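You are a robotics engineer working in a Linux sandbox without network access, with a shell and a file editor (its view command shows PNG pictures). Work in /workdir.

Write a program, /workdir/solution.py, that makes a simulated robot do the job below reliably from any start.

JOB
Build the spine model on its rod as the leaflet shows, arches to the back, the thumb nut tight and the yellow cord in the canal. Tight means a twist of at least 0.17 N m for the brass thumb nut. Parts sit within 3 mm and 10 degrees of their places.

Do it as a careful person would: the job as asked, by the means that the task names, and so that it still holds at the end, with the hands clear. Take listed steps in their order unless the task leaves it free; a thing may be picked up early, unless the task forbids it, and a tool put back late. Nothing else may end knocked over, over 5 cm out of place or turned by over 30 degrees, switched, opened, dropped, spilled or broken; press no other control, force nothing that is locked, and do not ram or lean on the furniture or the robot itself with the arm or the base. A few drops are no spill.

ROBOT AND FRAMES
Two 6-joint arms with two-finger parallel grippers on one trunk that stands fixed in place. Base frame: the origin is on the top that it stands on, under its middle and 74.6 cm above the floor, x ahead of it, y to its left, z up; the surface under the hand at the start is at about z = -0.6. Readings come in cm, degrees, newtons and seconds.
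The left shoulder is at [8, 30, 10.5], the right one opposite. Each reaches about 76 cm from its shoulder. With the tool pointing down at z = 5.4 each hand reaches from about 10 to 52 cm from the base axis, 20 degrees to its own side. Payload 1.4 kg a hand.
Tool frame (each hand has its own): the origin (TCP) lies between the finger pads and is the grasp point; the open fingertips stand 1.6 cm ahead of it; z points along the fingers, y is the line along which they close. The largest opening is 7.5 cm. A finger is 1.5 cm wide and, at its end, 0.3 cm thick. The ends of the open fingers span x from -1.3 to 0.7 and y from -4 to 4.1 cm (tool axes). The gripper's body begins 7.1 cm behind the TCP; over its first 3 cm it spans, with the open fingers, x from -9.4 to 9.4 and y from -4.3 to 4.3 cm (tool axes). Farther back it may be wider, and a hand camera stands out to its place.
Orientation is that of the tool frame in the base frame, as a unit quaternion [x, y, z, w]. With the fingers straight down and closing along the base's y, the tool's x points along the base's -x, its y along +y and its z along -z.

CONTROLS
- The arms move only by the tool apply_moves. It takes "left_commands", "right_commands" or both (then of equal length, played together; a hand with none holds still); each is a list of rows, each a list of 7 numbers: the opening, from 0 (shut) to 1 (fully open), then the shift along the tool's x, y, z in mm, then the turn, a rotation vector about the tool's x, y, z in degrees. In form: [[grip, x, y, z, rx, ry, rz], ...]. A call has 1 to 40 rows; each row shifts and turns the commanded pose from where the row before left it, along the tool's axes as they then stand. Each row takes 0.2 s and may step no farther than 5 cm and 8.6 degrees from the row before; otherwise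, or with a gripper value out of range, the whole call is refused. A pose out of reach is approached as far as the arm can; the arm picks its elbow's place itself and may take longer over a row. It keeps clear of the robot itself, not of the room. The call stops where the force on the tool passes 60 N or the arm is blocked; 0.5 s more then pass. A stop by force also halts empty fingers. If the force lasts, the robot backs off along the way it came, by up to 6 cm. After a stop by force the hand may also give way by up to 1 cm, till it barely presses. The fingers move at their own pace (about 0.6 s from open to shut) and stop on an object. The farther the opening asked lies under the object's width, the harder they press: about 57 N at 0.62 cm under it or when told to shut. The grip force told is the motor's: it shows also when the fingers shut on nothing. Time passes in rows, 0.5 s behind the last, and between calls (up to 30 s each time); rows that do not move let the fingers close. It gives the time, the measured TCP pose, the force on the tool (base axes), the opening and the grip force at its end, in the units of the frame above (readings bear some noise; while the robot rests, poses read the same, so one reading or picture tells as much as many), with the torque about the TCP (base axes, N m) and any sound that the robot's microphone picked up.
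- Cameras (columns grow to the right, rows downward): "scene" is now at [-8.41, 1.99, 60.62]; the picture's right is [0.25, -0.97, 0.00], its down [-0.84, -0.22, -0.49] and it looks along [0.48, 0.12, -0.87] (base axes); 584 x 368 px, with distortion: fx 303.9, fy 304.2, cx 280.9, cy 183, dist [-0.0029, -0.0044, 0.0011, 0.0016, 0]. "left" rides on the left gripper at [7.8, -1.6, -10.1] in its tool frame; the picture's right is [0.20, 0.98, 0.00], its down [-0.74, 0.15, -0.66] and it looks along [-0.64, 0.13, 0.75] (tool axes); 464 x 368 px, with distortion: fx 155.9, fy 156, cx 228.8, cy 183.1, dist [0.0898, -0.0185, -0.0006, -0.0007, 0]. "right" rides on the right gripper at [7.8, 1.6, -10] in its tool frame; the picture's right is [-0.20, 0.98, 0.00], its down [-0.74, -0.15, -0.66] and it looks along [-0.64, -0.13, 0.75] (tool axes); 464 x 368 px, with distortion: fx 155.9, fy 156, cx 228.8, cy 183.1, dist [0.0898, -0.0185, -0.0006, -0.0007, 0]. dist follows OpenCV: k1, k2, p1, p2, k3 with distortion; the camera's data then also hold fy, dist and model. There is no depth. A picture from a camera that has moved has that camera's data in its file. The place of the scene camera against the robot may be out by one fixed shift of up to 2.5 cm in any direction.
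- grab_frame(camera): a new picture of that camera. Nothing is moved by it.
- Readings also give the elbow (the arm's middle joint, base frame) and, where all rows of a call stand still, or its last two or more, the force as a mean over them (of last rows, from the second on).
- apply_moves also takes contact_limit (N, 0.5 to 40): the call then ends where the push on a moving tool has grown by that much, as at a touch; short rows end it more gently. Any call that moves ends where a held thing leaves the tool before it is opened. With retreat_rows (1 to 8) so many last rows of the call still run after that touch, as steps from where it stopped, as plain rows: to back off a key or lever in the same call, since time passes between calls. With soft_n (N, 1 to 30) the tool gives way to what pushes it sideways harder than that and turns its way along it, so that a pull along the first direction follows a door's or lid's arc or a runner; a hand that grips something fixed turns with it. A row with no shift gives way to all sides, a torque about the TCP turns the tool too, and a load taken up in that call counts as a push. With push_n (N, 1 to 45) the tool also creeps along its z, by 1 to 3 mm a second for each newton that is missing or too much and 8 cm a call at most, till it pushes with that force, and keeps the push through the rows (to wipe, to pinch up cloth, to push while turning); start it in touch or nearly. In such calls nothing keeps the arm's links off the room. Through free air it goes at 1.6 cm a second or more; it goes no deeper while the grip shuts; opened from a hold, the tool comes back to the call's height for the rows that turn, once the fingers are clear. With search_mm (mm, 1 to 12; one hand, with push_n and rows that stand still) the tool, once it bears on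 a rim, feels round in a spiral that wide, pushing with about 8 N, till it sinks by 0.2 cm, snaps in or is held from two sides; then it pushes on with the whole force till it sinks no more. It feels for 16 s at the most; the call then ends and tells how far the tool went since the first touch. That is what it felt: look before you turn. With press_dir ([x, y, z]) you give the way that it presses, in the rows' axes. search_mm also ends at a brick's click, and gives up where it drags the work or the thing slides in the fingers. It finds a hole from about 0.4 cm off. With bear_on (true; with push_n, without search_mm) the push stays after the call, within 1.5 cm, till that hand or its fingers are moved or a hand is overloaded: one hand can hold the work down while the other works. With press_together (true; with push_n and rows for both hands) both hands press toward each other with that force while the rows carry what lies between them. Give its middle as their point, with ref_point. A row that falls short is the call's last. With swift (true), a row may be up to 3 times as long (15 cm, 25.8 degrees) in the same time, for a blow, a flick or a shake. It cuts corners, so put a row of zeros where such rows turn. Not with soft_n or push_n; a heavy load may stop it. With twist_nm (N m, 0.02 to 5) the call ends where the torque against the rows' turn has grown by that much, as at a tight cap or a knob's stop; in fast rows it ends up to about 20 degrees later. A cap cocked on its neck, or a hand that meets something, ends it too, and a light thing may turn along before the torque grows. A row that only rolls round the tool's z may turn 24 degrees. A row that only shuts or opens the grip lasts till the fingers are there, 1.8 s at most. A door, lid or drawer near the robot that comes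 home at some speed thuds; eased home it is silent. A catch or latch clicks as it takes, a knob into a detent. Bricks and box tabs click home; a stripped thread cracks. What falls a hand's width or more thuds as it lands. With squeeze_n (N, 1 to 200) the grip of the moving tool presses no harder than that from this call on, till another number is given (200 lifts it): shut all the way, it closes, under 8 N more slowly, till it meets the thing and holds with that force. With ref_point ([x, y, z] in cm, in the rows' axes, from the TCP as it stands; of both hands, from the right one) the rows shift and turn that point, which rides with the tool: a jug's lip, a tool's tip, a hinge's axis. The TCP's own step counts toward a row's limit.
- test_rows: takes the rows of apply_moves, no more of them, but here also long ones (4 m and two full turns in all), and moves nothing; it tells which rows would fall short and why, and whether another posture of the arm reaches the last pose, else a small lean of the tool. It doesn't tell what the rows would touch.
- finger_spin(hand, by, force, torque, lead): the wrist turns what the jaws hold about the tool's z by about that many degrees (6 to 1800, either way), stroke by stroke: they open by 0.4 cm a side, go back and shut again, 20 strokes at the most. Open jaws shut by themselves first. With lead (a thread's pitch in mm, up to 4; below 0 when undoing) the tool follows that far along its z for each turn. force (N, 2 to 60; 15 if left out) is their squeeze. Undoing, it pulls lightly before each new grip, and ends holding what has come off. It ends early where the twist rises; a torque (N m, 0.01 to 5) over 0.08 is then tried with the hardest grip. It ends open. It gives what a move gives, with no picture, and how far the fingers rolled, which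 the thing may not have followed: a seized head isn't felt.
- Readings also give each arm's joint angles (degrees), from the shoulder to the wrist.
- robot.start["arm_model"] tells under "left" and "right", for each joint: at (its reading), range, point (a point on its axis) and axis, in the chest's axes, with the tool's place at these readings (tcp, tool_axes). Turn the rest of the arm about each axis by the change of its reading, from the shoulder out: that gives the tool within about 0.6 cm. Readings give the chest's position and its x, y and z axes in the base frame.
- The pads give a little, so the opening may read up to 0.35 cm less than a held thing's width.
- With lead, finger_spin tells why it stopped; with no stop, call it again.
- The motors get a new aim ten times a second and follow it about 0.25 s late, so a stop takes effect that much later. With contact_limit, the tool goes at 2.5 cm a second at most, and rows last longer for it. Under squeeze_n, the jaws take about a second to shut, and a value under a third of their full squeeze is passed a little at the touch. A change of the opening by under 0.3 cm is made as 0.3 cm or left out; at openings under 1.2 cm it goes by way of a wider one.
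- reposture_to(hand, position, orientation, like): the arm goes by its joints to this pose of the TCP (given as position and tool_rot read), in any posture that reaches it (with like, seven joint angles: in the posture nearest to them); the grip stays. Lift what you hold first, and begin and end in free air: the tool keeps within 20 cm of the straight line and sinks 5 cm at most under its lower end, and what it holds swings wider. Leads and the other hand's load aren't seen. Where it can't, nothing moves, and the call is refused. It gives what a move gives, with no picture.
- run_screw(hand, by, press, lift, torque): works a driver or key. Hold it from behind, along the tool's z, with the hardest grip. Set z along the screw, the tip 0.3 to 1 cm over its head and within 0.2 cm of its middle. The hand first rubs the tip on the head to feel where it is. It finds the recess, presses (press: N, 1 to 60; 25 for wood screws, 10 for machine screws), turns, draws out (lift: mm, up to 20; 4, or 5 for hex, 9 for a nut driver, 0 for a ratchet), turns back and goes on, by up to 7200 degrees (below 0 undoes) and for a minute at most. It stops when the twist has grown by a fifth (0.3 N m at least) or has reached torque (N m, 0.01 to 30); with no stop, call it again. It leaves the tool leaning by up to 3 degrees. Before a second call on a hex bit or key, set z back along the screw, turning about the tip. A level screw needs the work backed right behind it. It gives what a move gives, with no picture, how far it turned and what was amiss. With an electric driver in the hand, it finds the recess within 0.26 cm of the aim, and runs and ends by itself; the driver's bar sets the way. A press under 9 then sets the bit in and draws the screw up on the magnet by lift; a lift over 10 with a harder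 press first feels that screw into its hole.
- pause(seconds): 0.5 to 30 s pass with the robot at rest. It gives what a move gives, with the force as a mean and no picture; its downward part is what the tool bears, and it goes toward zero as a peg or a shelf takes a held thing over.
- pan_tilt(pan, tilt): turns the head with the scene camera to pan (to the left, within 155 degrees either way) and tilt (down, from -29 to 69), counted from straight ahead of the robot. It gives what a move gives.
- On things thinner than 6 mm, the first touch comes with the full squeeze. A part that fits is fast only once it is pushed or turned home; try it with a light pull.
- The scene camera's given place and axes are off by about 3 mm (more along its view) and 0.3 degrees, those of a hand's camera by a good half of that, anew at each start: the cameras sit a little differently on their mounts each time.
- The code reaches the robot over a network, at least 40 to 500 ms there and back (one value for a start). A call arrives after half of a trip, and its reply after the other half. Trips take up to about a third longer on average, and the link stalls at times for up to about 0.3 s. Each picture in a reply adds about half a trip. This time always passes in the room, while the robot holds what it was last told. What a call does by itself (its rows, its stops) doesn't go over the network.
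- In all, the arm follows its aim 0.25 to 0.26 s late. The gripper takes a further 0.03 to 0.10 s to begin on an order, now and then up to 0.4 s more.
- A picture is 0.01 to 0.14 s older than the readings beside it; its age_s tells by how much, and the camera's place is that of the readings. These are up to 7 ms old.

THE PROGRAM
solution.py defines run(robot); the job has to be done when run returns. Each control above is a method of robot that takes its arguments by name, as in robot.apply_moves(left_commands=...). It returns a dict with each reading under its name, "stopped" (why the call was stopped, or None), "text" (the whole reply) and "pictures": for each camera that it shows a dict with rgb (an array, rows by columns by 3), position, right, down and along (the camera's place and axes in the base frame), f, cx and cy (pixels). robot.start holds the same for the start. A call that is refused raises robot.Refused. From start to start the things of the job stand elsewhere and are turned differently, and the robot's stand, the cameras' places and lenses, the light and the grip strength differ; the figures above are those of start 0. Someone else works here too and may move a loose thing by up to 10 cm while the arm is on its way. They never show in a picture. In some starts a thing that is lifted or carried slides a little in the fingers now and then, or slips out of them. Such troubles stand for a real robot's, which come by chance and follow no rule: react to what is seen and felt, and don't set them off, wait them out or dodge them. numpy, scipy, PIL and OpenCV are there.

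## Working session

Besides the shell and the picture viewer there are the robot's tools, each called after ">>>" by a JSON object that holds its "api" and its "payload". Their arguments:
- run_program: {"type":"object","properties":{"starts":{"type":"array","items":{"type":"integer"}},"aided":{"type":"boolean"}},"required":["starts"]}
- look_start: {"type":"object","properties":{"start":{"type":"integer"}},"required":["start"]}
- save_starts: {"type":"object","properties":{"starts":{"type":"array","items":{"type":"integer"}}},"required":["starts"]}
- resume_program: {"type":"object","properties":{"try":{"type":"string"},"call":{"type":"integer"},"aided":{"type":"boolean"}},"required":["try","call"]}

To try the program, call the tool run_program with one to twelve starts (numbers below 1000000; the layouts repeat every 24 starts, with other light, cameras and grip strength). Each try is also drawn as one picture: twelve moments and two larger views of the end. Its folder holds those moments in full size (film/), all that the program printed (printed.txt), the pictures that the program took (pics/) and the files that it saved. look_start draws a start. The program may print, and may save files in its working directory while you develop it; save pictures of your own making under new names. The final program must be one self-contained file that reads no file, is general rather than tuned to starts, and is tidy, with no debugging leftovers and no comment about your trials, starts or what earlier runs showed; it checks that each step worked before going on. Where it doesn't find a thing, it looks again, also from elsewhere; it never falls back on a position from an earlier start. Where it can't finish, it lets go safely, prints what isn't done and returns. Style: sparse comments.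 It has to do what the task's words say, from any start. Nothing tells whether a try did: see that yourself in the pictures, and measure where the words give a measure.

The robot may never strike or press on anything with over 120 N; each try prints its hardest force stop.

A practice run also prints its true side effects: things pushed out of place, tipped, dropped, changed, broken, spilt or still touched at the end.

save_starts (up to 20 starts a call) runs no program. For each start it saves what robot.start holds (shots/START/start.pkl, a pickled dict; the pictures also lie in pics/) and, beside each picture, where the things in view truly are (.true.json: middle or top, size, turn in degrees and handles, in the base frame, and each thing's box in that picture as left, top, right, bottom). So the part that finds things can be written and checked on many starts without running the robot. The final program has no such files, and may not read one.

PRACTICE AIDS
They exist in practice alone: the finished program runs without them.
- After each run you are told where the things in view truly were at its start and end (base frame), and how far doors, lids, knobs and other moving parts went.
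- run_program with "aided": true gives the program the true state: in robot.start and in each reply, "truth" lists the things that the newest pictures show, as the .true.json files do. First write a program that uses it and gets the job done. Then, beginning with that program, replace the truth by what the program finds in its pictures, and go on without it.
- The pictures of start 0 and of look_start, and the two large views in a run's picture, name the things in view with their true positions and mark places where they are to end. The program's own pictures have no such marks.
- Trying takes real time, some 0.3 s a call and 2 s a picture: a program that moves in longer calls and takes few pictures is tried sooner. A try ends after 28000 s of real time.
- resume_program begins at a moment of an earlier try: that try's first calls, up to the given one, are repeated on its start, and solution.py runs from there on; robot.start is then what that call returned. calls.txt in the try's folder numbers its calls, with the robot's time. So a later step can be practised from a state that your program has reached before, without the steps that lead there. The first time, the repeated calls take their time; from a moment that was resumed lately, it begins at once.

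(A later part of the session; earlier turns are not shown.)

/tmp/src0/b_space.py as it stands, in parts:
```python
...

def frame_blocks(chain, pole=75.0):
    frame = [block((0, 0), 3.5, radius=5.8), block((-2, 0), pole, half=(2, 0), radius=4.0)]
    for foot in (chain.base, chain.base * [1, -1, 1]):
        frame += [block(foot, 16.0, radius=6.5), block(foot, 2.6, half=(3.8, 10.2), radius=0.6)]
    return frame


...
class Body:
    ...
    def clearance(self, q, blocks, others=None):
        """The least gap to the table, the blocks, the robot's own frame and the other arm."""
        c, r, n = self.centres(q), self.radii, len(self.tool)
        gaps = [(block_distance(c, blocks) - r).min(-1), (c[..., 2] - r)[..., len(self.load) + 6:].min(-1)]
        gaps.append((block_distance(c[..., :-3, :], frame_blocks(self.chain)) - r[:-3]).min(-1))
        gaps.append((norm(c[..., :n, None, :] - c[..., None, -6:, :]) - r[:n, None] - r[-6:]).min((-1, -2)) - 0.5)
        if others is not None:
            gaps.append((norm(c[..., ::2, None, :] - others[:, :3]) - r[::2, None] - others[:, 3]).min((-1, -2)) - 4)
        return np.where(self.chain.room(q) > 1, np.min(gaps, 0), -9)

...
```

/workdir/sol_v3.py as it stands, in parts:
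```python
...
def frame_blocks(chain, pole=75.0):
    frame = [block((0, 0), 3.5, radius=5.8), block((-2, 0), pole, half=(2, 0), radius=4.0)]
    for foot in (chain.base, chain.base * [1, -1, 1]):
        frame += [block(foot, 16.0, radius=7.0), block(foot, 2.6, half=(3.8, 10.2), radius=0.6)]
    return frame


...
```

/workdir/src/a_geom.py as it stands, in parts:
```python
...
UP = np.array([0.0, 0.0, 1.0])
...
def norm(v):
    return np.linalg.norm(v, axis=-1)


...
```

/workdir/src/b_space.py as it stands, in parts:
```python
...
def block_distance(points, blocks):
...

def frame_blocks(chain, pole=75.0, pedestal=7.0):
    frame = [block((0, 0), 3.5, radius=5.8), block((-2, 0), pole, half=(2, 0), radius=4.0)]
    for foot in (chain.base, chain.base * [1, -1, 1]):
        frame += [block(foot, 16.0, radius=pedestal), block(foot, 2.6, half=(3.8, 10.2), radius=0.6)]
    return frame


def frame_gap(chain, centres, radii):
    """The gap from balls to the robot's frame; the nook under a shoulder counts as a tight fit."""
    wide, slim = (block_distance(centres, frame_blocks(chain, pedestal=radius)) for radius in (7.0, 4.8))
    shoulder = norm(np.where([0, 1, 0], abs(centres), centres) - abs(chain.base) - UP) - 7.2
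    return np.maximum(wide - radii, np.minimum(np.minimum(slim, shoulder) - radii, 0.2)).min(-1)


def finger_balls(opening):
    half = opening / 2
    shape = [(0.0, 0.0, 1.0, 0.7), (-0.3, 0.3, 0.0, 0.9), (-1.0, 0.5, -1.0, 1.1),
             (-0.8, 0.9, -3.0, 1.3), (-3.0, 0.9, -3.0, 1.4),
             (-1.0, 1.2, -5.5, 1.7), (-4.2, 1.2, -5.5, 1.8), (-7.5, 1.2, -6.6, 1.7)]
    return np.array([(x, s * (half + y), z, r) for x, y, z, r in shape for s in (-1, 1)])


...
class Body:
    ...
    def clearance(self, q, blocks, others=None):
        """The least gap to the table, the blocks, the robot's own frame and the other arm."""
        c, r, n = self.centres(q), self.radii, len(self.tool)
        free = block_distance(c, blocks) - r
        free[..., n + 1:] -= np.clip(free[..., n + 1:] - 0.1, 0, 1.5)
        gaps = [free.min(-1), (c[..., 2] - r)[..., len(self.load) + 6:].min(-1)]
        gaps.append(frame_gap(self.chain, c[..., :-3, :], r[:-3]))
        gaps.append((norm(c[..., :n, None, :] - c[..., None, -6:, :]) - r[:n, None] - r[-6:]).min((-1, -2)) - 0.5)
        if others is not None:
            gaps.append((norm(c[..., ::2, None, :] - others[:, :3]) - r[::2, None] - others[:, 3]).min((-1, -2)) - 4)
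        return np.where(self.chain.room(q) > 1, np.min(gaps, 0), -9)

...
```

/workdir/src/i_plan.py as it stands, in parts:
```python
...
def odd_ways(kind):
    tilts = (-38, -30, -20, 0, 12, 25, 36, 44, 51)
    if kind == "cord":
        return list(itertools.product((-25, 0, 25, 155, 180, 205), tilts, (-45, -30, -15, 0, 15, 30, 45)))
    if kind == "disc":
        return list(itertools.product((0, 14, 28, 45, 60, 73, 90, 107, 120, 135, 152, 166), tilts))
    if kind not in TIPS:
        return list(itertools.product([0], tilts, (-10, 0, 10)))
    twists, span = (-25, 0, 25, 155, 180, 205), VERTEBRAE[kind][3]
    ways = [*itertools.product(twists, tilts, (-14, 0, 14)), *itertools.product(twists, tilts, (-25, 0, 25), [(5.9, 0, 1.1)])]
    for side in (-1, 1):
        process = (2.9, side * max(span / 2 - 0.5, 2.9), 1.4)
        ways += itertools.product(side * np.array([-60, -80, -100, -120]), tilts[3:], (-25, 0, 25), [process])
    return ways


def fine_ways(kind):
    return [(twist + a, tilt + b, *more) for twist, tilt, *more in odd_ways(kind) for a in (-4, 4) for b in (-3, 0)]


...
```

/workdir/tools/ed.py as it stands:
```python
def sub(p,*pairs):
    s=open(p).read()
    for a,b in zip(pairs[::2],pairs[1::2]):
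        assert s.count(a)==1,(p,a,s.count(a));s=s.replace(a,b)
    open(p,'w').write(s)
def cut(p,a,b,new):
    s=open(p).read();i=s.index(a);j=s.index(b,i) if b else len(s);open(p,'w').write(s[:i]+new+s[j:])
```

```bash
cd /workdir && cat src/e_shapes.py src/f_vision.py; cat dbg.py
```

```text
TABLE, TOP, SIDE, HOLE, EXTRA, TIP, UNKNOWN = range(7)
BONE = np.array([205, 192, 168])
TIPS = {"red": (185, 60, 35), "orange": (195, 105, 30), "yellow": (195, 155, 40),
        "green": (40, 130, 70), "blue": (40, 100, 185), "purple": (125, 75, 165)}
# width, depth and height of the body, and the span of the side processes
VERTEBRAE = {"red": (5.03, 3.6, 2.55, 8.6), "orange": (4.84, 3.5, 2.52, 8.8), "yellow": (4.64, 3.35, 2.46, 9.3),
             "green": (4.44, 3.2, 2.4, 8.4), "blue": (4.24, 3.1, 2.35, 7.6), "purple": (4.05, 2.95, 2.2, 5.6)}
CANAL = 2.7
PLATE_TOP, SACRUM_TOP, BAR_TOP, ROD_TOP = 1.6, 5.6, 24.35, 27.3
CORD_SLOPE = 9.0


def oval(depth, width, z, power=2.0, x=0.0):
    ray = heading(np.arange(0, 360, 9.0))
    return ray / (abs(ray) ** power).sum(1, keepdims=True) ** (1 / power) * [depth / 2, width / 2, 0] + [x, 0, z]


def prism(depth, width, low, high, power=2.0, x=0.0, paints=(SIDE, TOP)):
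    top = oval(depth, width, high, power, x)
    return [(np.vstack([top, oval(depth, width, low, power, x)]), paints[0]), (top, paints[1])]


def blob(radius, *centres):
    ball = unit(np.array([v for v in itertools.product((-1.0, 0, 1), repeat=3) if any(v)]))
    return np.vstack([radius * ball + centre for centre in centres])


class Shape:
    """A thing as convex solids in painting order; x points to its back, the origin lies under its hole."""

    def __init__(self, solids, colours, blocks, width=0.0, height=0.0, period=360):
        self.solids, self.blocks = solids, np.array(blocks, float)
        self.colours = np.array([(80, 100, 85), *colours], float)
        self.width, self.height, self.period = width, height, period
        self.points = np.vstack([points for points, _ in solids])
        self.radius = norm(self.points[:, :2]).max()


def vertebra(width, depth, height, span, tip):
    z = height / 2
    half = [(0.42, 0.6, [(1.2, 1.25, 0.6), (3.2, 1.2, 0.5)]), (0.36, 0.9, [(3.3, 1.1, 0.4), (3.95, 0, 0.4)]),
            (0.45, 0.1, [(3.7, 1.95, 0.4)]), (0.38, 0.1, [(2.5, 1.5, 0.25), (2.95, span / 2 - 0.4, 0.25)])]
    arch = [(blob(r, *np.multiply(ridge, [1, y, 1]) + z * UP), drop) for r, drop, ridge in half for y in (-1, 1)]
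    side, top = prism(depth, width, 0, height, 2.4)
    solids = [side, (oval(2, 2, 0.4, x=CANAL), SIDE), *[(np.vstack([p, p - drop * UP]), SIDE) for p, drop in arch],
              (blob(0.42, (4.7, 0, z - 0.3), (4.7, 0, z + 0.2), (6.7, 0, z - 0.3), (6.7, 0, z)), TIP),
              *[(p, EXTRA) for p, _ in arch], top, (oval(0.72, 1.02, height, 20), HOLE)]
    blocks = [block((0, 0), height, half=(0.2, (width - depth) / 2 + 0.2), radius=depth / 2 - 0.2),
              block((3.2, 0), z + 0.9, half=(0.4, 1.7), radius=0.7),
              block((2.85, 0), z + 0.6, half=(0, span / 2 - 0.5), radius=0.5),
              block((5.6, 0), z + 0.6, half=(1.2, 0), radius=0.45)]
    return Shape(solids, [BONE, BONE * 0.45, BONE * 0.25, BONE * 0.92, tip], blocks, width, height)


def ring(depth, width, height, hole, colours):
    flat = depth < width
    solids = prism(depth, width, 0, height, 2.4 if flat else 2) + [(oval(*hole, height, 20 if flat else 2), HOLE)]
    blocks = [block((0, 0), height, half=(0, (width - depth) / 2), radius=depth / 2)]
    return Shape(solids, colours, blocks, width, height, 180 if flat else 0)


def cord():
    """It lies on its flange and its tip; x points to the tip and the origin lies under the flange."""
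    def piece(*rings):
        return np.vstack([oval(size, size, along) for along, size in rings])

    flange, shaft, knob = piece((-0.15, 2.4), (0.15, 2.4)), piece((0.2, 1.1), (5.5, 0.95), (7.0, 0.25)), piece((-2.15, 1.25), (-0.2, 1.25))
    lit = [(points[-points[:, 0] > 0.6 * abs(points[:, 1])], TOP) for points in (shaft, knob)]
    solids = [(points @ turn(1, 90 + CORD_SLOPE).T + 1.2 * UP, label) for points, label in [(shaft, SIDE), (knob, SIDE), (flange, HOLE), *lit]]
    blocks = [block((3.4, 0), 1.5, half=(3.2, 0), radius=0.5), block((0, 0), 2.4, half=(0, 0.9), radius=0.3),
              block((-0.8, 0), 2.2, half=(0.7, 0), radius=0.7)]
    return Shape(solids, [(190, 170, 100), (110, 90, 40), (130, 105, 45)], blocks, 1.3, 1.2)


def stand():
    wings = [(blob(1.7, (0.6, y * 2.2, 3.6), (0.8, y * 4.0, 3.7)), EXTRA) for y in (-1, 1)]
    solids = (prism(15, 17, 0, PLATE_TOP, 60, 1.25) + wings + [(blob(1.6, (3.0, 0, 3.6)), EXTRA)]
              + [(np.vstack([oval(3.1, 3.8, PLATE_TOP), oval(3.8, 5.2, SACRUM_TOP, 2.4)]), HOLE),
                 (oval(3.8, 5.2, SACRUM_TOP, 2.4), TIP)])
    blocks = [block((1.25, 0), PLATE_TOP, half=(7.5, 8.5)), block((1.5, 0), SACRUM_TOP, half=(1.5, 3.6), radius=2.1),
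              block((0, 0), ROD_TOP, radius=0.5)]
    return Shape(solids, [(215, 215, 215), (120, 120, 120), BONE * 0.7, BONE * 0.85, BONE], blocks, 17, PLATE_TOP)


def holder():
    solids = prism(8, 8, 0, 0.5, 60) + prism(6, 6, 0.5, 7.8, 60) + [(oval(1.3, 1.3, 7.8), HOLE)]
    blocks = [block((0, 0), 0.5, half=(4, 4)), block((0, 0), 7.8, half=(3, 3))]
    return Shape(solids, [(205, 175, 140), (130, 100, 60), (50, 35, 20)], blocks, 8, 4, 90)


def leaflet():
    def board(half, low, high):
        return np.array([(0.573 * z - 9.7, y, z) for z in (low, high) for y in (-half, half)])

    levels = (0, 2, 4, 6.5, 9.5, 13, 17, 21.5, 26.5)
    steps = [block((0.286 * low, 0), high, half=(9.7 - 0.286 * low, 21)) for low, high in zip(levels, levels[1:])]
    solids = [(board(21, 0, 8), TOP), (board(19.5, 1.5, 12), UNKNOWN), (board(26, 7, 12), UNKNOWN)]
    return Shape(solids, [(190, 188, 182)], steps, 42, 0)


SHAPES = {name: vertebra(*size, TIPS[name]) for name, size in VERTEBRAE.items()}
SHAPES.update(
    vertebra=vertebra(4.55, 3.3, 2.45, 8.0, (130, 110, 85)), cord=cord(), stand=stand(), holder=holder(),
    disc=ring(3.1, 4.35, 0.78, (0.75, 1.12), [(170, 195, 220), (85, 110, 135), (40, 55, 65)]),
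    collar=ring(2.2, 2.2, 0.9, (0.65, 0.65), [(65, 65, 65), (15, 15, 15), (5, 5, 5)]),
    nut=ring(2.4, 2.4, 1.4, (0.6, 0.6), [(190, 150, 80), (55, 45, 15), (50, 30, 5)]), leaflet=leaflet())
# the colours that a top and the table take under a lamp's sheen
SHEENS, GLARE = {"collar": [(92, 92, 92)]}, (145, 150, 145)
# how much more readily than a vertebra a shape fits a picture
HANDICAP = {"disc": 0.06, "nut": 0.09, "collar": 0.06, "cord": 0.05}


def family(kind):
    return "vertebra" if kind in TIPS else kind


def strongest(things):
    return max(things, key=lambda thing: thing.score)


class Thing:
    """A shape at a place on the table, with how well it matched the picture."""

    gauged = None

    def __init__(self, kind, p, yaw=0.0, score=0.0, colours=None):
        self.kind, self.p, self.yaw, self.score, self.colours = kind, np.array(p, float), yaw, score, colours

    @property
    def shape(self):
        return SHAPES[self.kind]

    def placed(self, points):
        return points @ turn(2, self.yaw).T + self.p

    def blocks(self):
        blocks = self.shape.blocks.copy()
        blocks[:, :2] = blocks[:, :2] @ turn(2, self.yaw)[:2, :2].T + self.p[:2]
        return list(blocks + [0, 0, self.yaw, 0, 0, 0, self.p[2]])


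# brightness, red against green, yellow against blue
OPPONENT = np.array([[0.33, 0.34, 0.33], [1.0, -1.0, 0.0], [0.35, 0.35, -0.7]], np.float32).T


def fill(image, corners, value):
    hull = cv2.convexHull(np.rint(np.clip(corners, -3000, 3000) * 16).astype(np.int32))
    cv2.fillConvexPoly(image, hull, value, shift=4)


def block_solid(x, y, yaw, a, b, radius, top):
    rim = oval(2, 2, 0) * (radius + 0.2 + 0.06 * b) + np.clip(oval(3.2, 3.2, 0), -1, 1) * [a, b, 0]
    return np.vstack([rim @ turn(2, yaw).T + [x, y, z] for z in np.linspace(0, top, 6)])


def open_pixels(view, things):
    """Where the picture is hidden neither by the robot nor by these things."""
    mask = np.ones(view.rgb.shape[:2], np.uint8)
    solids = [block_solid(*b) for b in view.robot[0]] + [blob(ball[3], ball[:3]) for ball in view.robot[1]]
    for thing in things:
        if thing.kind == "cord":
            solids += [thing.placed(blob(0.15, *points[::4])) for points, _ in thing.shape.solids]
        else:
            solids += [block_solid(*b) for b in thing.blocks()]
    for points in solids:
        ahead = unit(points - view.p) @ view.rot[:, 2] > 0.3
        if ahead.sum() > 2:
            fill(mask, view.project(points[ahead]), 0)
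    return mask & gripper_free(view)


def overhead(view, mask, centre, half, cell):
    """The picture redrawn on the level plane through centre, with where it is valid."""
    steps = np.arange(-half, half + 1) * cell
    points = centre + vec(steps, steps[:, None], 0)
    pixels = view.project(points).astype(np.float32)
    blur = max(0.4 * cell * view.matrix[0, 0] / norm(centre - view.p), 0.3)
    image = cv2.remap(cv2.GaussianBlur(view.rgb, (0, 0), blur), pixels, None, cv2.INTER_LINEAR)
    valid = cv2.remap(mask, pixels, None, cv2.INTER_NEAREST) * ((points - view.p) @ view.rot[:, 2] > 1)
    return image.astype(np.float32), valid.astype(np.float32), points


def paint(shape, yaw, eye, half, cell, pixel):
    """How much of each cell of the plane of its top each paint of the shape covers, seen from eye."""
    size, count = 2 * half + 1, len(shape.colours)
    labels = np.zeros((3 * size, 3 * size), np.uint8)
    for points, label in shape.solids:
        rays = points @ turn(2, yaw).T - eye
        flat = eye[:2] + rays[:, :2] * (shape.height - eye[2]) / np.minimum(rays[:, 2:], -1)
        fill(labels, 3 * (flat / cell + half) + 1, label)
    cover = np.array([cv2.resize((labels == k).astype(np.float32), (size, size), interpolation=cv2.INTER_AREA)
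                      for k in range(count)])
    near = cv2.distanceTransform((cover[1:].sum(0) < 0.5).astype(np.uint8), cv2.DIST_L2, 3)
    cover = ndimage.gaussian_filter(cover, (0, *[max(0.6 * pixel / cell, 0.4)] * 2))
    return cover * (near <= rim_width(shape, cell) / cell)


def rim_width(shape, cell):
    return max(0.5 + 0.06 * shape.width, 3 * cell)


def summit(values):
    """Where a parabola through three values peaks, counted from the middle one."""
    if len(values) < 3:
        return 0.0
    return (values[2] - values[0]) / max(4 * values[1] - 2 * values[0] - 2 * values[2], 1e-9)


def match(view, mask, guess, radius, yaws, cell):
    """The best fit of a thing within radius of the guess, by correlation with its painted likeness."""
    shape, eye = guess.shape, view.p - guess.p
    pixel = norm(eye) / view.matrix[0, 0]
    rise = shape.points[:, 2] - shape.height
    spread = norm(shape.points[:, :2]) * (eye[2] - shape.height) + abs(rise) * norm(eye[:2])
    half = int((min((spread / np.maximum(eye[2] - shape.points[:, 2], 1)).max(), 4 * shape.radius)
                + rim_width(shape, cell)) / cell) + 1
    reach = int(radius / cell) + 1
    image, valid, _ = overhead(view, mask, guess.p + shape.height * UP, half + reach, cell)
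    if valid.sum() < 20:
        return Thing(guess.kind, guess.p, guess.yaw)
    colours = shape.colours if guess.colours is None else guess.colours
    covers = np.array([paint(shape, yaw, eye, half, cell, pixel) for yaw in yaws])
    support = covers.sum(1, keepdims=True)
    channels = OPPONENT * [0.4 if guess.kind == "cord" else 1, 1, 1]
    model = np.einsum("nkyx,kc->ncyx", covers, ((colours - colours[TABLE]) @ channels).astype(np.float32))
    seen = np.moveaxis((image - colours[TABLE]) @ channels, -1, 0)[None].astype(np.float32) * valid
    power = (model ** 2).sum(1, keepdims=True) / np.maximum(support, 1e-3)
    size = [fft.next_fast_len(len(valid), True)] * 2
    seen, seen2, there, model, model2, inside = (fft.rfft2(a, size) for a in (
        seen, (seen ** 2).sum(1, keepdims=True), valid[None, None], model, power, support))

    def total(product):
        return fft.irfft2(product, size)[..., :2 * reach + 1, :2 * reach + 1]

    count = np.maximum(total(there * inside.conj())[:, 0], 1)
    seen_sum, model_sum = total(seen * inside.conj()), total(there * model.conj())
    shared = total((seen * model.conj()).sum(1)) - (seen_sum * model_sum).sum(1) / count
    seen_power = total(seen2 * inside.conj())[:, 0] - (seen_sum ** 2).sum(1) / count + 40 * count
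    model_power = abs(total(there * model2.conj())[:, 0])
    shown = np.minimum(count / (support.sum((2, 3))[..., None] + 1), model_power / (power.sum((2, 3))[..., None] + 1))
    model_power += 20 * count - (model_sum ** 2).sum(1) / count
    score = shared / np.sqrt(abs(seen_power * model_power)) * np.clip(shown * 2.5 - 0.25, 0, shown ** 0.25)
    k, row, col = np.unravel_index(score.argmax(), score.shape)
    shift = vec(col + summit(score[k, row, col - 1:col + 2]) - reach, row + summit(score[k, row - 1:row + 2, col]) - reach, 0)
    yaw = np.interp(k + summit(score[k - 1:k + 2].max((1, 2), initial=-1)), range(len(yaws)), yaws)
    window = np.s_[row:row + 2 * half + 1, col:col + 2 * half + 1]
    cover = (covers[k] * valid[window]).reshape(len(colours), -1)
    unseen = np.where(np.arange(len(colours))[:, None] == TIP, BONE, colours)
    colours = np.linalg.solve(cover @ cover.T + 0.1 * np.eye(len(colours)),
                              cover @ image[window].reshape(-1, 3) + 0.1 * unseen)
    return Thing(guess.kind, guess.p + shift * cell, yaw, score[k, row, col], colours)


def contrast(thing, palette):
    """1 where its upper faces stand out from the table as in the palette, less where they are faint."""
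    seen, known = ((c[TOP:TIP:EXTRA - TOP] - c[TABLE]) @ OPPONENT for c in (thing.colours, palette))
    return np.clip(((seen * known).sum(1) + 100) / ((known * known).sum(1) + 200) * 2, 0, 1).min()


def tinted(thing):
    """1 where a disc is bluish, the collar plain and a vertebra's tip of one of the six colours; else less."""
    blue = np.log(np.maximum(thing.colours, 1) + 8) @ [-1, 0, 1]
    if thing.kind == "disc":
        return np.interp(blue[TOP], (-0.06, 0.02), (0.85, 1))
    if thing.kind == "collar":
        return np.interp(abs(blue[TOP] - blue[TABLE] + 0.04), (0.1, 0.25), (1, 0.8))
    if family(thing.kind) != "vertebra":
        return 1
    seen, known = ((c - thing.colours[TABLE]) @ OPPONENT[:, 1:] for c in (thing.colours[TIP], list(TIPS.values())))
    along = unit(known) @ seen
    return np.interp((along * unit(known).dot(unit(seen + 1e-6)) ** 8 / norm(known)).max(), (0.2, 0.5), (0.82, 1))


def locate(view, mask, guess, radius, swing=180):
    """Find a thing near the guess and up to swing degrees from its yaw, first roughly, then finely."""
    shape = guess.shape
    pixel = norm(view.p - guess.p) / view.matrix[0, 0]
    swing, step = min(swing, shape.period / 2), 15 if guess.kind == "disc" else 8
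    rough = max(0.2, shape.radius / 25)
    yaws = guess.yaw + step * np.arange(-(swing // step), swing // step + 1)
    palettes = [np.vstack([table, top, shape.colours[SIDE:]])
                for table in (shape.colours[TABLE], GLARE) for top in (shape.colours[TOP], *SHEENS.get(guess.kind, ()))]
    first = found = strongest(match(view, mask, Thing(guess.kind, guess.p, colours=c), radius, yaws, rough) for c in palettes)
    if first.score > 0.3:
        for cell, step in ((max(rough / 2, 0.7 * pixel), step / 2.5), (max(rough / 3, 0.6 * pixel), step / 4)):
            found = match(view, mask, found, 1.5 * rough, found.yaw + step * np.arange(-1, 2)[::1 if shape.period else 3], cell)
        found.score = (first.score + found.score) / 2 - HANDICAP.get(guess.kind, 0)
        found.score *= max(contrast(found, c) for c in palettes) * tinted(found)
    return found


def identify(view, mask, guess, radius):
    """Find a part that may be turned any way; a vertebra is tried as each of the six."""
    kinds = TIPS if family(guess.kind) == "vertebra" else [guess.kind]
    return strongest(locate(view, mask, Thing(kind, guess.p, guess.yaw), radius) for kind in kinds)


def rod_place(views, guess, yaw, low, high, radius=None):
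    """The place near the guess where both edges of the bar, or of a round piece, show most sharply in all views."""
    steps, heights = np.arange(-0.9, 0.91, 0.02), np.linspace(low, high, 60)
    shifts = vec(steps, steps[:, None], 0)
    across = np.arange(-2.2, 2.21, 0.02)
    votes = 0
    for view in views:
        side = heading(bearing(guess - view.p) + 90)
        pixels = view.project(guess + across[:, None] * side + heights[:, None, None] * UP).astype(np.float32)
        strip = cv2.remap(view.rgb.astype(np.float32), pixels, None, cv2.INTER_CUBIC)
        rows = cv2.remap(gripper_free(view), pixels, None, cv2.INTER_NEAREST)[:, 40:-40].all(1)
        edges = np.sqrt(norm(ndimage.gaussian_filter1d(strip, 2, axis=1, order=1)))[rows].sum(0) / (rows.sum() + 10)
        half = radius or abs(side @ turn(2, yaw)) @ [0.275, 0.425, 0]
        votes = votes + np.sqrt(np.interp(shifts @ side - half, across, edges) * np.interp(shifts @ side + half, across, edges))
    return guess + shifts.reshape(-1, 3)[(cv2.GaussianBlur(votes, (0, 0), 1.5) / (2 + norm(shifts) ** 2)).argmax()]


def finger_middle(views):
    """Where the middle between the open fingers lies along the tool's y, as the hand's camera sees it."""
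    poses = [(v, *v.owner.pose(v.q, v.play)) for v in views]
    image = np.mean([v.rgb for v in views], (0, 3), np.float32)
    edge, shifts = np.linspace([(-0.6, 0, 1.3)], [(-2.0, 0, -0.2)], 20), np.arange(-0.6, 0.61, 0.02)
    found = []
    for side in (-1, 1):
        points = edge + vec(0, side * Arm.SPAN / 2 + shifts, 0)
        pixels = np.mean([v.project(p + points @ rot.T) for v, p, rot in poses], 0)
        strip = cv2.remap(image, pixels.astype(np.float32), None, cv2.INTER_CUBIC).mean(0)
        found.append(shifts[np.argmin(side * ndimage.gaussian_filter1d(strip, 2, order=1))])
    return np.clip(np.mean(found), -0.25, 0.25)


import pickle,time,traceback
np.set_printoptions(suppress=True,precision=2,linewidth=220)
PICS=[];TRUTH=[];MOV=[];NOW=[0];JOB=[]
def say(*a):print(f'{NOW[0]:.0f}',*[round(float(x),2) if isinstance(x,(float,np.floating)) else x for x in a],flush=True)
class Spy:
    def __init__(s,r):s.r=r;s.start=r.start;s.Refused=r.Refused;s.n=0;TRUTH.append((0,r.start.get('truth') or []))
    def __getattr__(s,k):
        def call(**kw):
            s.n+=1;d=getattr(s.r,k)(**kw);NOW[0]=d.get('clock',NOW[0])
            if d.get('truth') and k=='grab_frame':TRUTH.append((NOW[0],d['truth']))
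            d['yaws']=[next((t['yaw'] for t in d.get('truth') or [] if n in t['name']),np.nan) for n in('nut','purple','spine stand')]
            d['stack']=[t for t in d.get('truth') or [] if t['centre'][2]>4.5 and any(n in t['name'] for n in('disc','vert','collar','nut'))]
            if k!='grab_frame':
                MOV.append((s.n,k,kw,{a:b for a,b in d.items() if a not in('pictures','text','truth')}))
                extra=[l for l in d['text'].split('\n') if l and not l.startswith(('clock','left_','right_','chest','head','left joints','right joints'))]
                if extra and k=='apply_moves' or d['stopped']:say('  !!',s.n,d['stopped'],extra)
            return d
        return call
_view=View.__init__
def _v(s,picture,owner,q=None,play=0.0,opening=0.0):
    _view(s,picture,owner,q,play,opening);j=JOB[0];s.index=len(PICS)
    PICS.append(dict(pic=dict(picture,rgb=cv2.imencode('.png',picture['rgb'])[1]),side='scene' if q is None else 'left' if owner.mirror>0 else 'right',q=q,play=play,opening=opening,t=NOW[0],qs=[a.q for a in j.arms],cal=owner.cal.copy()))
View.__init__=_v
def true(kind,p):
    c=[t for t in TRUTH[-1][1] if kind in t['name'].split() and 'holder' not in t['name']]
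    if c:t=min(c,key=lambda t:norm(t['centre']-p));return np.array(t['centre']),t['yaw'],t.get('tilt')
def save(j):pickle.dump(dict(cals=[o.cal for o in j.calibration.owners],things=[vars(t) for t in j.world.things],middle=j.world.middle,yaw=j.world.yaw,top=j.top,mids=[a.middle for a in j.arms],builder=j.builder and j.builder.side,n=j.robot.n),open(f'S{j.robot.n}.pkl','wb'))
def hook(cls,name,after=None,before=None):
    f=getattr(cls,name)
    def g(s,*a,**k):
        if before:before(s,*a)
        r=f(s,*a,**k)
        if after:after(s,r,*a)
        return r
    setattr(cls,name,g)
def things(s):return ' '.join(f'{t.kind[:3]}({t.p[0]:.0f},{t.p[1]:.0f}){t.score:.2f}' for t in s.world.things)+f' missing {s.world.missing()}'
hook(Rig,'__init__',lambda s,r,*a:JOB.append(s))
hook(Rig,'survey',lambda s,r:say('survey',things(s)))
hook(Rig,'calibrate',lambda s,r,*a:say('cal',r*156,len(s.calibration.pairs),len(s.calibration.marks),*[a.middle[1] for a in s.arms]))
hook(Rig,'explore',lambda s,r:say('explored',things(s)),lambda s:say('explore',s.world.missing()))
hook(Builder,'prepare',lambda s,r:say('prepared',s.builder.side,s.stand.p,s.stand.yaw,things(s)))
hook(Handler,'inspect',lambda s,r,t,g,a:say(' look',len(PICS)-1,t.kind,r,t.p[:2],(t.p-s._p)[:2],t.yaw,t.score,true(t.kind,t.p)),lambda s,t,*a:setattr(s,'_p',t.p))
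hook(Handler,'pick',lambda s,r,t,g:say(' pick',t.kind,g.arm.side,g.twist,g.tilt,'open',g.arm.opening,'off',s.held.offset-g.pose(t.p,t.yaw)[1].T@(t.p-g.pose(t.p,t.yaw)[0])))
hook(Handler,'put',lambda s,r,p,y:say(' put',p[:2],y))
hook(Arm,'hover',lambda s,r,p,rot,off,tol:say('  hover',s.robot.n-s._n,'at',(s.carried(off)-JOB[0].stand.p)@turn(2,JOB[0].stand.yaw),'err',p-s.carried(off),'bias',s.bias),lambda s,*a:setattr(s,'_n',s.robot.n))
hook(Builder,'slide',lambda s,r,z:say('  seat',(s.builder.carried(s.held.offset)-s.stand.p)@turn(2,s.stand.yaw),s.top,s.builder.reply[s.builder.side+'_ft_force']))
for _n in('mount','tighten','lay_cord'):hook(Builder,_n,None,lambda s,*a,n=_n:(say('==',n,*a[:1],'call',s.robot.n),save(s)))
_run=run
def main(robot):_run(robot)
def run(robot):
    try:main(Spy(robot))
    except Exception:print(traceback.format_exc())
    say('end',time.process_time())
    pickle.dump(dict(pics=PICS,truth=TRUTH,mov=MOV,start={k:v for k,v in robot.start.items() if k!='pictures'}),open('D.pkl','wb'));print(' '*3000)

_loc=locate
def locate(v,m,g,*a):
    r=_loc(v,m,g,*a)
    if a==(11,):say('  track',g.kind,g.p[:2],r.p[:2],r.score)
    if a==(11,32) and r.score>.6 and (norm(r.p-g.p)>.8 or abs(r.yaw-g.yaw)>2):say('  stand',(r.p-g.p)[:2],r.yaw-g.yaw,r.score)
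    return r
hook(Builder,'find_rod',lambda s,r:say('rod',s.stand.p,s.stand.p-s._p),lambda s:setattr(s,'_p',s.stand.p.copy()))
hook(Builder,'snug',lambda s,r,*a:say('snug',max(r)))
hook(Builder,'probe',lambda s,r,p,rot,off,*a:say('  probe',r,(p-s.stand.p)@turn(2,s.stand.yaw),(s.builder.carried(off)-s.stand.p)@turn(2,s.stand.yaw)))
hook(Builder,'gauge',lambda s,r,*a:say('gauge',r))
def after(s,r,*a):
    s.builder.view()
    if not a:say('final',*[(t['name'][:9],t['centre'],t['yaw'],t.get('tilt')) for t in TRUTH[-1][1] if any(n in t['name'] for n in('cord model','nut','purple'))])
hook(Builder,'mount',after);hook(Builder,'lay_cord',after)
def traced(n):
    f=getattr(Builder,n)
    def g(s,*a):
        try:return f(s,*a)
        except Trouble:raise
        except Exception:print(traceback.format_exc());raise
    setattr(Builder,n,g)
for _n in('prepare','mount','tighten','lay_cord','recover','rest'):traced(_n)
```

```bash
cd /workdir && cat tools/ed.py tools/mock.py tools/marg.py tools/w.py; cat tools/cross.py tools/xb.py; nproc
```

```text
def sub(p,*pairs):
    s=open(p).read()
    for a,b in zip(pairs[::2],pairs[1::2]):
        assert s.count(a)==1,(p,a,s.count(a));s=s.replace(a,b)
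    open(p,'w').write(s)
def cut(p,a,b,new):
    s=open(p).read();i=s.index(a);j=s.index(b,i) if b else len(s);open(p,'w').write(s[:i]+new+s[j:])
import sys;sys.path.insert(0,'tools')
import w;from w import *
class Mock:
    class Refused(Exception):pass
    def __init__(s,st):
        s.start=st;s.ch={k:Chain(st,k) for k in('left','right')};s.d=dict(st);s.d['text']='';s.q={k:np.array(st[k+'_joint angles'],float)[JOINTS] for k in s.ch};s.P={k:s.ch[k].nominal(s.q[k]) for k in s.ch};s.calls=0;s.width=0;s.tw=0
    def out(s,k):
        a=s.ch[k].nominal_joints(*s.P[k]);q=s.q[k]=np.clip(s.q[k],a-Arm.FRICTION,a+Arm.FRICTION);s.d[k+'_joint angles']=np.insert(q,2,0);s.d[k+'_position']=s.ch[k].nominal(q)[0];return dict(s.d)
    def apply_moves(s,**kw):
        for k in s.ch:
            for r in kw.get(k+'_commands',[]):
                assert norm(r[1:4])<50 and norm(r[4:])<8.6 and 0<=r[0]<=1,r
                p,R=s.P[k];s.P[k]=p+R@r[1:4]/10,R@from_rotvec(r[4:]);s.d[k+'_opening']=r[0]*7.5 or s.width;s.d['clock']+=.2;s.out(k)
        s.d['clock']+=.8;s.calls+=1;s.tw+='twist_nm' in kw;return dict(s.d,stopped='the torque grew' if 'twist_nm' in kw and s.tw>=10 else None)
    def reposture_to(s,hand,position,orientation):s.P[hand]=np.array(position),Rotation.from_quat(orientation).as_matrix();s.d['clock']+=.8;s.calls+=1;return s.out(hand)
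    def pause(s,seconds):return dict(s.d)
    def pan_tilt(s,pan,tilt):return dict(s.d)
    def grab_frame(s,camera):return s.start
def same(view,mask,t,*a):return Thing(t.kind,t.p,t.yaw,.9*(t.kind!='vertebra'),t.shape.colours)
w.locate=w.identify=same;w.rod_place=lambda v,p,*a:(LOG.append(f'rod{len(v)}'),p)[1];World.search=World.review=World.name_vertebrae=lambda *a:[]
LOG=[]
class B(Builder):
    def survey(s):
        for a in s.arms:s.fold(a)
        W=s.world=World.__new__(World);W.middle,W.yaw,T=s.layout;W.things=[same(0,0,Thing(*t)) for t in T];W.refuted=[];W.knocks=[]
        for k in W.missing():
            if k not in FIXTURES:
                k=next(c for c in TIPS if not W.all(c)) if k=='vertebra' else k;s.builder=s.arms[0];t=same(0,0,Thing(k,vec(20,-10,0)));sp,c=s.free_spots(t);t.p=sp[c[:,0].argmin(),0];W.things.append(t)
        return []
    def calibrate(s,*a):return 0
    def explore(s):pass
    def snug(s,*a):super().snug(*a);return [.4]
    def gauge(s,*a):return 2.4
    def pick(s,t,g):s.robot.width=g.width;LOG.append(f'{t.kind[:2]}{g.arm.side[0].upper()}{g.tilt}'+('*%.0f'%g.cost)*int(g.cost>abs(g.tilt)/40+.1) if (g.twist,g.tilt) not in((0,50),(0,55)) or g.arm is not s.builder else '.');super().pick(t,g)
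    def recover(s):raise RuntimeError
def one(n,layout=None):
    m=Mock(ld(f'shots/{n%24}/start.pkl'));job=B(m);job.layout=layout or ld('v/layouts.pkl')[n];LOG.clear();t0=time.time()
    try:
        job.prepare()
        for i,k in enumerate(ORDER,1):
            try:job.mount(k,i)
            except Trouble as e:
                LOG.append(f'<<{k}: {e}>>');job.held=None;job.world.things=[t for t in job.world.things if t.kind!=k or k=='disc'];job.world.things.append(Thing(k,job.stand.p+job.top*UP,job.stand.yaw))
        m.width=2.3;job.tighten();job.lay_cord();job.park(job.builder)
    except Trouble as e:LOG.append(f'<<{e}>>')
    print(n,job.builder.side[0],round(m.d['clock']),m.calls,round(time.time()-t0),' '.join(LOG).replace(' .','.'),flush=True);return job
if __name__=='__main__':
    for n in map(int,sys.argv[1:]):one(n)
import sys;sys.path.insert(0,'tools')
from limit import *
rng=np.random.default_rng(0);C=[]
for d in glob.glob('runs/05[48]_*')+glob.glob('runs/04[01]_*'):
    S=ld(sorted(glob.glob(d+'/S*.pkl'),key=lambda f:int(os.path.basename(f)[1:-4]))[0]);L=ld('v/layouts.pkl')[int(d.split('start')[1])%24][2]
    sh=np.median([min((t['p']-u[1] for u in L if u[0]=='disc'),key=norm) for t in S['things'] if t['kind']=='disc'],0);C.append((S['cals'],sh))
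for n in map(int,sys.argv[1:]):
    j=setup(n);P=j.world.parts();F=[t for t in j.world.things if t not in P]
    for t in P:
        j.world.things=F+[t];p0=t.p.copy();E=[];c=360//(t.shape.period or 15);al=np.arange(c)*360/c
        for k in rng.permutation(len(C))[:24]:
            for a,cal in zip(j.arms,C[k][0]):a.chain.cal=cal
            for u in j.world.things:u.p=u.p+C[k][1]
            e=(np.inf,)
            for ways,en in((plain_ways,11),(odd_ways,20),(fine_ways,0)):
                e=min(e,min(((2*j.effort(t,g,t.p,t.yaw+al)+g.cost).min(),g.arm.side[0],g.twist,g.tilt) for g in[Grip(a,t.kind,*y) for a in j.arms for y in ways(t.kind)]))
                if e[0]<en:break
            for u in j.world.things:u.p=u.p-C[k][1]
            E.append(e)
            if e[0]<7:break
        if max(E)[0]>14:print(n,t.kind,p0[:2].round(),*['%.0f'%e[0] for e in sorted(E)],sorted(E)[len(E)//2][1:],flush=True)
import sys,pickle,json,glob,os,time
for _f in sorted(glob.glob('/workdir/src/[a-w]_*.py')):exec(compile(open(_f).read(),_f,'exec'))
np.set_printoptions(suppress=True,precision=2,linewidth=170)
def mont(ims,cols,out='v/a.png'):
    H=max(i.shape[0] for i in ims);W=max(i.shape[1] for i in ims)
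    M=np.zeros(((len(ims)+cols-1)//cols*H,cols*W,3),np.uint8)
    for k,i in enumerate(ims):
        if i.ndim==2:i=np.dstack([i]*3)
        M[k//cols*H:k//cols*H+i.shape[0],k%cols*W:k%cols*W+i.shape[1]]=i
    cv2.imwrite(out,M[:,:,::-1])
def warp(cam,P,img=None):
    uv=cam.project(P).astype(np.float32);return cv2.remap(cam.rgb if img is None else img,uv[...,0],uv[...,1],cv2.INTER_CUBIC)
def ld(f):return pickle.load(open(f,'rb'))
def thing(t):
    n=t['name'];k=next((k for k in ('holder','stand','leaflet','disc','collar','nut','cord',*TIPS) if k in n.split()),None);c=vec(*t['centre'][:2],0);y=t['yaw']+90
    if k is None or k=='stand' and 'spine' not in n:return None
    if k in TIPS:c=c-heading(y)*(t['size'][1]-VERTEBRAE[k][1])/2
    if k=='stand':c=c-heading(y)*1.25
    if k=='cord':c=c-heading(y)*2.4
    return Thing(k,c,y)
def draw(v,things,s=2,col=(255,0,255),im=None):
    im=cv2.resize(v.rgb,None,fx=s,fy=s,interpolation=cv2.INTER_CUBIC) if im is None else im
    for t in things:
        for pts,l in t.shape.solids:
            uv=(v.project(pts@turn(2,t.yaw).T+t.p)+.5)*s-.5;cv2.polylines(im,[cv2.convexHull((uv*16).astype(np.int32))],True,col,1,cv2.LINE_AA,4)
    return im
def crop(v,t,size=300,others=()):
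    uv=v.project(t.shape.points@turn(2,t.yaw).T+t.p);c=(uv.min(0)+uv.max(0))/2;s=min(size/(np.ptp(uv,axis=0).max()*1.15+6),8)
    im=cv2.getRectSubPix(draw(v,[t,*others],s),(size,size),tuple(map(float,(c+.5)*s)));cv2.putText(im,'%s %.2f'%(t.kind,t.score),(2,12),0,.45,(255,255,0));return im
def load_run(name,call=None):
    d=sorted(glob.glob(f'/workdir/runs/*{name}'))[-1];D=ld(d+'/D.pkl')
    ch={s:Chain(D['start'],s) for s in('left','right')};ch['scene']=Head()
    Ss=sorted(glob.glob(d+'/S*.pkl'),key=lambda f:int(os.path.basename(f)[1:-4]));S=ld(d+f'/S{call}.pkl' if call else Ss[0]) if Ss else None
    if S:
        for k,c in zip(('left','right','scene'),S['cals']):ch[k].cal=c
    V=[]
    for p in D['pics']:
        v=View(dict(p['pic'],rgb=cv2.imdecode(p['pic']['rgb'],1)),ch[p['side']],p['q'],p['play'],p['opening']);v.t=p['t'];v.side=p['side']
        balls=np.vstack([np.c_[Body(ch[s],7.5).centres(q),Body(ch[s],7.5).radii] for s,q in zip(('left','right'),p['qs']) if s!=p['side']])
        v.robot=frame_blocks(ch['left'],12.0),balls*[1,1,1,1.25];V.append(v)
    W=World.__new__(World);W.knocks=[]
    if S:
        W.middle,W.yaw,W.refuted,W.things=S['middle'],S['yaw'],[],[]
        for t in S['things']:x=Thing.__new__(Thing);x.__dict__.update(t);W.things.append(x)
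    return D,V,W,ch
def job(name,call=None):
    D,V,W,ch=load_run(name,call)
    class R:start=D['start'];Refused=Exception
    j=Builder(R);j.calibration.adopt(np.concatenate([ch[k].cal for k in('left','right','scene')]));j.world=W;j.builder=j.arms[0];j.D,j.V=D,V
    for v in V:v.owner=dict(zip(('left','right','scene'),j.calibration.owners))[v.side]
    for a in j.arms:a.q=a.aim=a.goal=PARK
    return j
def scatter(P,title,w=380,h=280):
    im=np.full((h,w,3),255,np.uint8);xy=np.array([p[:2] for p in P],float);lo,hi=xy.min(0),xy.max(0)
    f=lambda x,y:(int(35+(x-lo[0])/(hi[0]-lo[0])*(w-45)),int(h-20-(y-lo[1])/(hi[1]-lo[1])*(h-40)))
    for a in(0,1):
        st=10**np.floor(np.log10((hi[a]-lo[a])/1.6))
        for t in np.arange(np.ceil(lo[a]/st),hi[a]/st)*st:
            p,q=(f(t,lo[1]),f(t,hi[1])) if a==0 else (f(lo[0],t),f(hi[0],t));cv2.line(im,p,q,(225,225,225));cv2.putText(im,f'{t:.2g}',(p[0]-10,h-5) if a==0 else (0,p[1]+4),0,.35,(0,0,0))
    for p in P:cv2.circle(im,f(*p[:2]),2 if len(p)<4 or p[3] else 3,p[2],-1 if len(p)<4 or p[3] else 1)
    cv2.putText(im,title,(40,12),0,.45,(0,0,0));return im
def pic(f):
    d=json.load(open(f[:-4]+'.json'));d['rgb']=cv2.imread(f)[:,:,::-1].copy();return d
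_ST=None
def survey_views(d):
    global _ST
    _ST=_ST or ld('/workdir/shots/0/start.pkl')
    ch=[Chain(_ST,s) for s in('left','right')];balls=np.vstack([np.c_[Body(c,7.5).centres(PARK),Body(c,7.5).radii] for c in ch]);h=Head();V=[]
    for f in sorted(glob.glob(d+'/pics/*_scene.png'))[1:4]:
        v=View(pic(f),h);v.robot=frame_blocks(ch[0],12.0),balls*[1,1,1,1.25];V.append(v)
    return V
import sys;sys.path.insert(0,'tools')
from limit import *
L=ld('v/layouts.pkl')
def cross(i,k):
    (m0,y0,T),(m1,y1,_)=L[i],L[k]
    return m1,y1,[(t[0],m1+turn(2,y1-y0)@(t[1]-m0),t[2]+y1-y0) for t in T]
def best(j,t):
    c=360//(t.shape.period or 15);al=np.arange(c)*360/c;e=(np.inf,)
    for ways,en in((plain_ways,11),(odd_ways,20),(fine_ways,0)):
        e=min(e,min(((2*j.effort(t,g,t.p,t.yaw+al)+g.cost).min(),g.arm.side[0],g.twist,g.tilt) for g in[Grip(a,t.kind,*y) for a in j.arms for y in ways(t.kind)]))
        if e[0]<en:break
    return e
if __name__=='__main__':
  rng=np.random.default_rng(int(sys.argv[1]));t0=time.time();j=setup(0);F=frame_blocks(j.builder.chain);F=[F[0],F[3],F[5]];tot=0;bad=[]
  reach=lambda p:min(norm((p-a.chain.base)[:2]) for a in j.arms)
  if sys.argv[1]=='0':
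    print('real max reach',sorted(round(max(reach(t[1]) for t in L[i][2] if t[0] not in FIXTURES)) for i in range(24)))
    print('cross',np.percentile([max(reach(t[1]) for t in cross(i,k)[2] if t[0] not in FIXTURES) for i in range(24) for k in range(24)],[25,50,75,85,90,95,99]))
  while time.time()-t0<float(sys.argv[2]):
    i,k=rng.permutation(24)[:2];j.world.middle,j.world.yaw,T=cross(i,k);T=[Thing(*t) for t in T];fx=[t for t in T if t.kind in FIXTURES];tot+=1
    for t in T:
        if t in fx:continue
        t.yaw=rng.uniform(0,360);j.world.things=fx+[t];pts=t.placed(t.shape.points)*[1,1,0]
        if block_distance(pts,F+j.world.blocks(t)).min()<.3:continue
        e=best(j,t)
        if e[0]>34:bad.append((i,k,t.kind,t.p,t.yaw,e[0]));print(t.kind[:4],t.p[:2].round(),'r%.0f edge%.0f fix%.0f e%.0f'%(reach(t.p),j.world.inset(t.p),block_distance(pts,j.world.blocks(t)).min(),e[0]),end='; ',flush=True)
  print(len(bad),'of',tot,'layouts');pickle.dump(bad,open(f'v/xbad{sys.argv[1]}.pkl','wb'))
import sys;sys.path.insert(0,'tools')
from cross import *
j=setup(0)
for i,k,kind,p,yaw,e in ld('v/xbad0.pkl')+ld('v/xbad1.pkl'):
    j.world.middle,j.world.yaw,T=cross(i,k);t=Thing(kind,p,yaw);j.world.things=[Thing(*u) for u in T if u[0] in FIXTURES]+[t]
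    b=best(j,t);print(kind,p[:2].round(1),round(yaw%180),'%.0f -> %.0f'%(e,b[0]),*b[1:])
2
```

```bash
cd /workdir && export OMP_NUM_THREADS=1 && python3 - <<'E'
import sys;sys.path.insert(0,'tools')
from ed import *
sub('src/b_space.py','''    shoulder = norm(np.where([0, 1, 0], abs(centres), centres) - abs(chain.base) - UP) - 7.2
''','''    shoulder = norm(np.minimum(np.where([0, 1, 0], abs(centres), centres) - abs(chain.base) - UP, (99, 99, 0))) - 7.2
''')
sub('src/i_plan.py','tilts = (-38, -30,','tilts = (-37, -30,','return [(twist + a, tilt + b, *more)','return [(twist + a, max(tilt + b, -37), *more)')
E
python3 tools/xb.py > /tmp/a.txt; cp src/b_space.py /tmp/b_nook.py
python3 - <<'E'
import sys;sys.path.insert(0,'tools')
from ed import *
cut('src/b_space.py','def frame_gap','def finger_balls','')
sub('src/b_space.py','gaps.append(frame_gap(self.chain, c[..., :-3, :], r[:-3]))','gaps.append((block_distance(c[..., :-3, :], frame_blocks(self.chain)) - r[:-3]).min(-1))','def frame_blocks(chain, pole=75.0, pedestal=7.0):','def frame_blocks(chain, pole=75.0):','radius=pedestal','radius=7.0')
E
python3 tools/xb.py > /tmp/b.txt; paste /tmp/a.txt <(sed 's/.*->//' /tmp/b.txt)
```

```text
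disc [ 12.6 -31.2] 30 inf -> inf	 inf
disc [13.9 29.7] 113 inf -> 14 l 107 -37	 inf
disc [ 13.5 -27.3] 28 inf -> 14 r 107 -30	 inf
disc [60.  11.7] 166 38 -> 43 l 56 -37	 43 l 56 -37
disc [ 12.9 -31.1] 125 inf -> inf	 inf
disc [ 12.9 -28.6] 44 inf -> inf	 inf
blue [69.9 53.7] 51 37 -> 37 l -29 51	 37 l -29 51
disc [ 12.6 -31.2] 144 inf -> inf	 inf
disc [ 13.  -33.7] 71 inf -> inf	 inf
disc [60.3 13.6] 92 46 -> 47 l 135 -37	 47 l 135 -37
disc [ 13.4 -30.8] 14 inf -> 35 r 116 -37	 inf
disc [ 13.  -33.7] 16 inf -> inf	 inf
disc [12.8 27.4] 13 inf -> inf	 inf
disc [ 12.9 -31.1] 57 inf -> inf	 inf
disc [ 13.9 -27.6] 169 inf -> 13 r 0 -37	 inf
cord [ 14.6 -31.4] 166 inf -> 23 r -21 12	 inf
```

```bash
cd /workdir && cat x14.py; grep -h -E ' (Y|X) ' runs/060_*/printed.txt | cut -c1-170 | head -70
```

```text
def bestgrip(j,t):
    e=(np.inf,None,0)
    for ways,en in((plain_ways,11),(odd_ways,20),(fine_ways,0)):
        for g in[Grip(a,t.kind,*y) for a in j.arms for y in ways(t.kind)]:
            c=2*j.effort(t,g,t.p,t.yaw+np.array([0,180.]))+g.cost
            if c.min()<e[0]:e=(c.min(),g,180*c.argmin())
        if e[0]<en:break
    return e
def extra(j,r):
    rng=np.random.default_rng(int(abs(j.stand.p[0])*1e4));n=0
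    for _ in range(14):
        t=Thing('disc',vec(rng.uniform(13,14.3),rng.choice([-30,30])+rng.uniform(-4,4),0),rng.uniform(0,180))
        if block_distance(t.p,j.world.blocks())<5 or n>2:continue
        e,g,a=bestgrip(j,t)
        if g is None:say('X none',t.p[:2],t.yaw);continue
        n+=1;arm=g.arm;q=g.joints(t.p,t.yaw+a);stage='look'
        try:
            j.look(arm,t,q,[]);arm.grip=g.opening/7.5;stage='descend';j.descend(arm,q);err=arm.pose()[0]-g.pose(t.p,t.yaw+a)[0];f=arm.reply[arm.side+'_ft_force']
            stage='jaws';arm.jaws(g.width);stage='rise';arm.rise(RISE+.3);stage='park';j.park(arm)
            say('X ok',t.p[:2],arm.side[0],g.twist,g.tilt,e,err,f)
        except Trouble as x:say('X BAD',t.p[:2],arm.side[0],g.twist,g.tilt,e,stage,x);j.recover()
        j.failed.clear()
hook(Builder,'prepare',extra)
hook(Arm,'lower',lambda s,r,q:say('  Z',s.robot.n-s._m-2,s.pose()[0][2]-s.chain.pose(q)[0][2],norm(s.pose()[0]-s.chain.base),bool(JOB[0].held)),lambda s,*a:setattr(s,'_m',s.robot.n))
111 X none [ 13.13 -32.72] 45.77
158 X ok [14.21 30.82] l 90 -38 12.59 [-0.09 -0.01 -0.03] [0.9, -0.5, 1.1]
168 X BAD [13.6  30.56] l 107 -38 13.74 descend the left arm stopped: fell short
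346 X BAD [13.21 33.76] l 103 -41 33.9 descend the left arm stopped: fell short
365 X BAD [13.09 33.29] l 90 -38 16.98 descend the left arm stopped: fell short
391 X ok [13.54 30.66] l 28 -38 14.47 [-0.01 -0.07  0.17] [2.6, 3.8, 9.4]
161 X ok [ 13.35 -31.28] r 162 -41 16.02 [-0.07  0.01  0.66] [1.8, -0.5, 19.6]
177 X ok [ 13.24 -28.17] r 90 -38 12.71 [-0.06  0.03  0.05] [1.3, 0.1, 1.4]
193 X ok [ 14.29 -31.46] r 90 -38 12.64 [-0.03  0.    0.05] [2.0, -2.9, 5.8]
118 X none [ 13.57 -33.85] 25.62
118 X none [ 13.08 -32.37] 116.52
118 X none [ 13.7  -33.88] 6.38
118 X none [ 14.02 -33.52] 156.68
157 X BAD [13.19 28.74] l 73 -38 13.82 descend the left arm stopped: fell short
175 X BAD [13.19 27.82] l 56 -41 30.98 descend the left arm stopped: fell short
198 X ok [ 13.77 -27.39] r 14 -30 13.56 [-0.06 -0.    0.07] [1.3, 0.0, 4.3]
166 X ok [13.02 31.19] l 103 -41 15.04 [-0.2  -0.2   1.06] [0.4, 3.5, 23.2]
185 X ok [ 14.2  -32.51] r 28 -38 14.7 [-0.09  0.06 -0.1 ] [0.8, 0.2, 1.0]
205 X ok [13.11 26.05] l 0 -30 16.95 [ 0.06 -0.55  0.53] [-1.5, 6.1, 21.9]
175 X ok [ 14.27 -32.48] r 131 -41 34.06 [ 0.06 -0.01  0.38] [2.1, 0.9, 15.0]
175 X none [ 13.92 -33.8 ] 59.11
175 X none [ 13.17 -33.57] 170.28
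115 X none [ 13.66 -31.34] 134.25
115 X none [ 13.07 -32.84] 87.1
115 X none [ 13.12 -33.1 ] 177.31
174 X ok [ 13.39 -29.03] r 148 -41 14.97 [0.05 0.01 0.42] [1.5, -1.2, 17.7]
183 X BAD [14.29 27.93] l 28 -20 14.2 descend the left arm stopped: fell short
190 X none [ 13.84 -33.58] 142.28
190 X none [ 13.32 -30.59] 169.9
202 X BAD [13.75 28.34] l 14 -30 13.69 descend the left arm stopped: fell short
167 X BAD [ 13.72 -30.74] r 107 -30 13.74 descend the right arm stopped: fell short
187 X BAD [ 14.04 -33.42] r 107 -20 13.44 look the right arm stopped: stopped in row 20 (right hand): the arm was blocked (arm near the robot's body); the commanded pose 
207 X ok [14.28 31.95] l 14 -38 12.39 [ 0.    0.04 -0.02] [-0.2, -0.3, 1.3]
158 X BAD [13.49 33.61] l 90 -30 12.43 descend the left arm stopped: fell short
182 X ok [ 13.92 -33.26] r 152 -30 18.68 [-0.05 -0.03  0.07] [0.8, -0.1, 1.0]
159 X BAD [ 13.02 -27.76] r 73 -38 13.76 descend the right arm stopped: fell short
184 X ok [ 14.26 -29.98] r 166 -38 13.51 [-0.02  0.   -0.06] [-0.3, -0.4, 1.1]
184 X none [ 13.49 -32.81] 1.08
184 X none [ 13.23 -33.27] 87.87
196 X BAD [ 13.28 -29.07] r 152 -38 15.57 descend the right arm stopped: fell short
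170 X ok [ 13.7  -31.11] r -4 -41 17.34 [ 0.05 -0.13  0.49] [0.7, -2.1, 18.8]
170 X none [ 13.76 -31.38] 165.19
170 X none [ 13.69 -33.03] 77.69
183 X BAD [ 13.6  -29.98] r 90 -30 16.9 descend the right arm stopped: fell short
190 X none [ 13.45 -30.85] 176.59
145 X BAD [13.68 32.52] l 148 -30 14.55 descend the left arm stopped: fell short
174 X ok [ 13.32 -32.95] r 41 -41 35.11 [-0.05  0.01  0.58] [-0.4, -3.3, 17.7]
184 X BAD [13.61 33.62] l 166 -38 17.9 descend the left arm stopped: fell short
```

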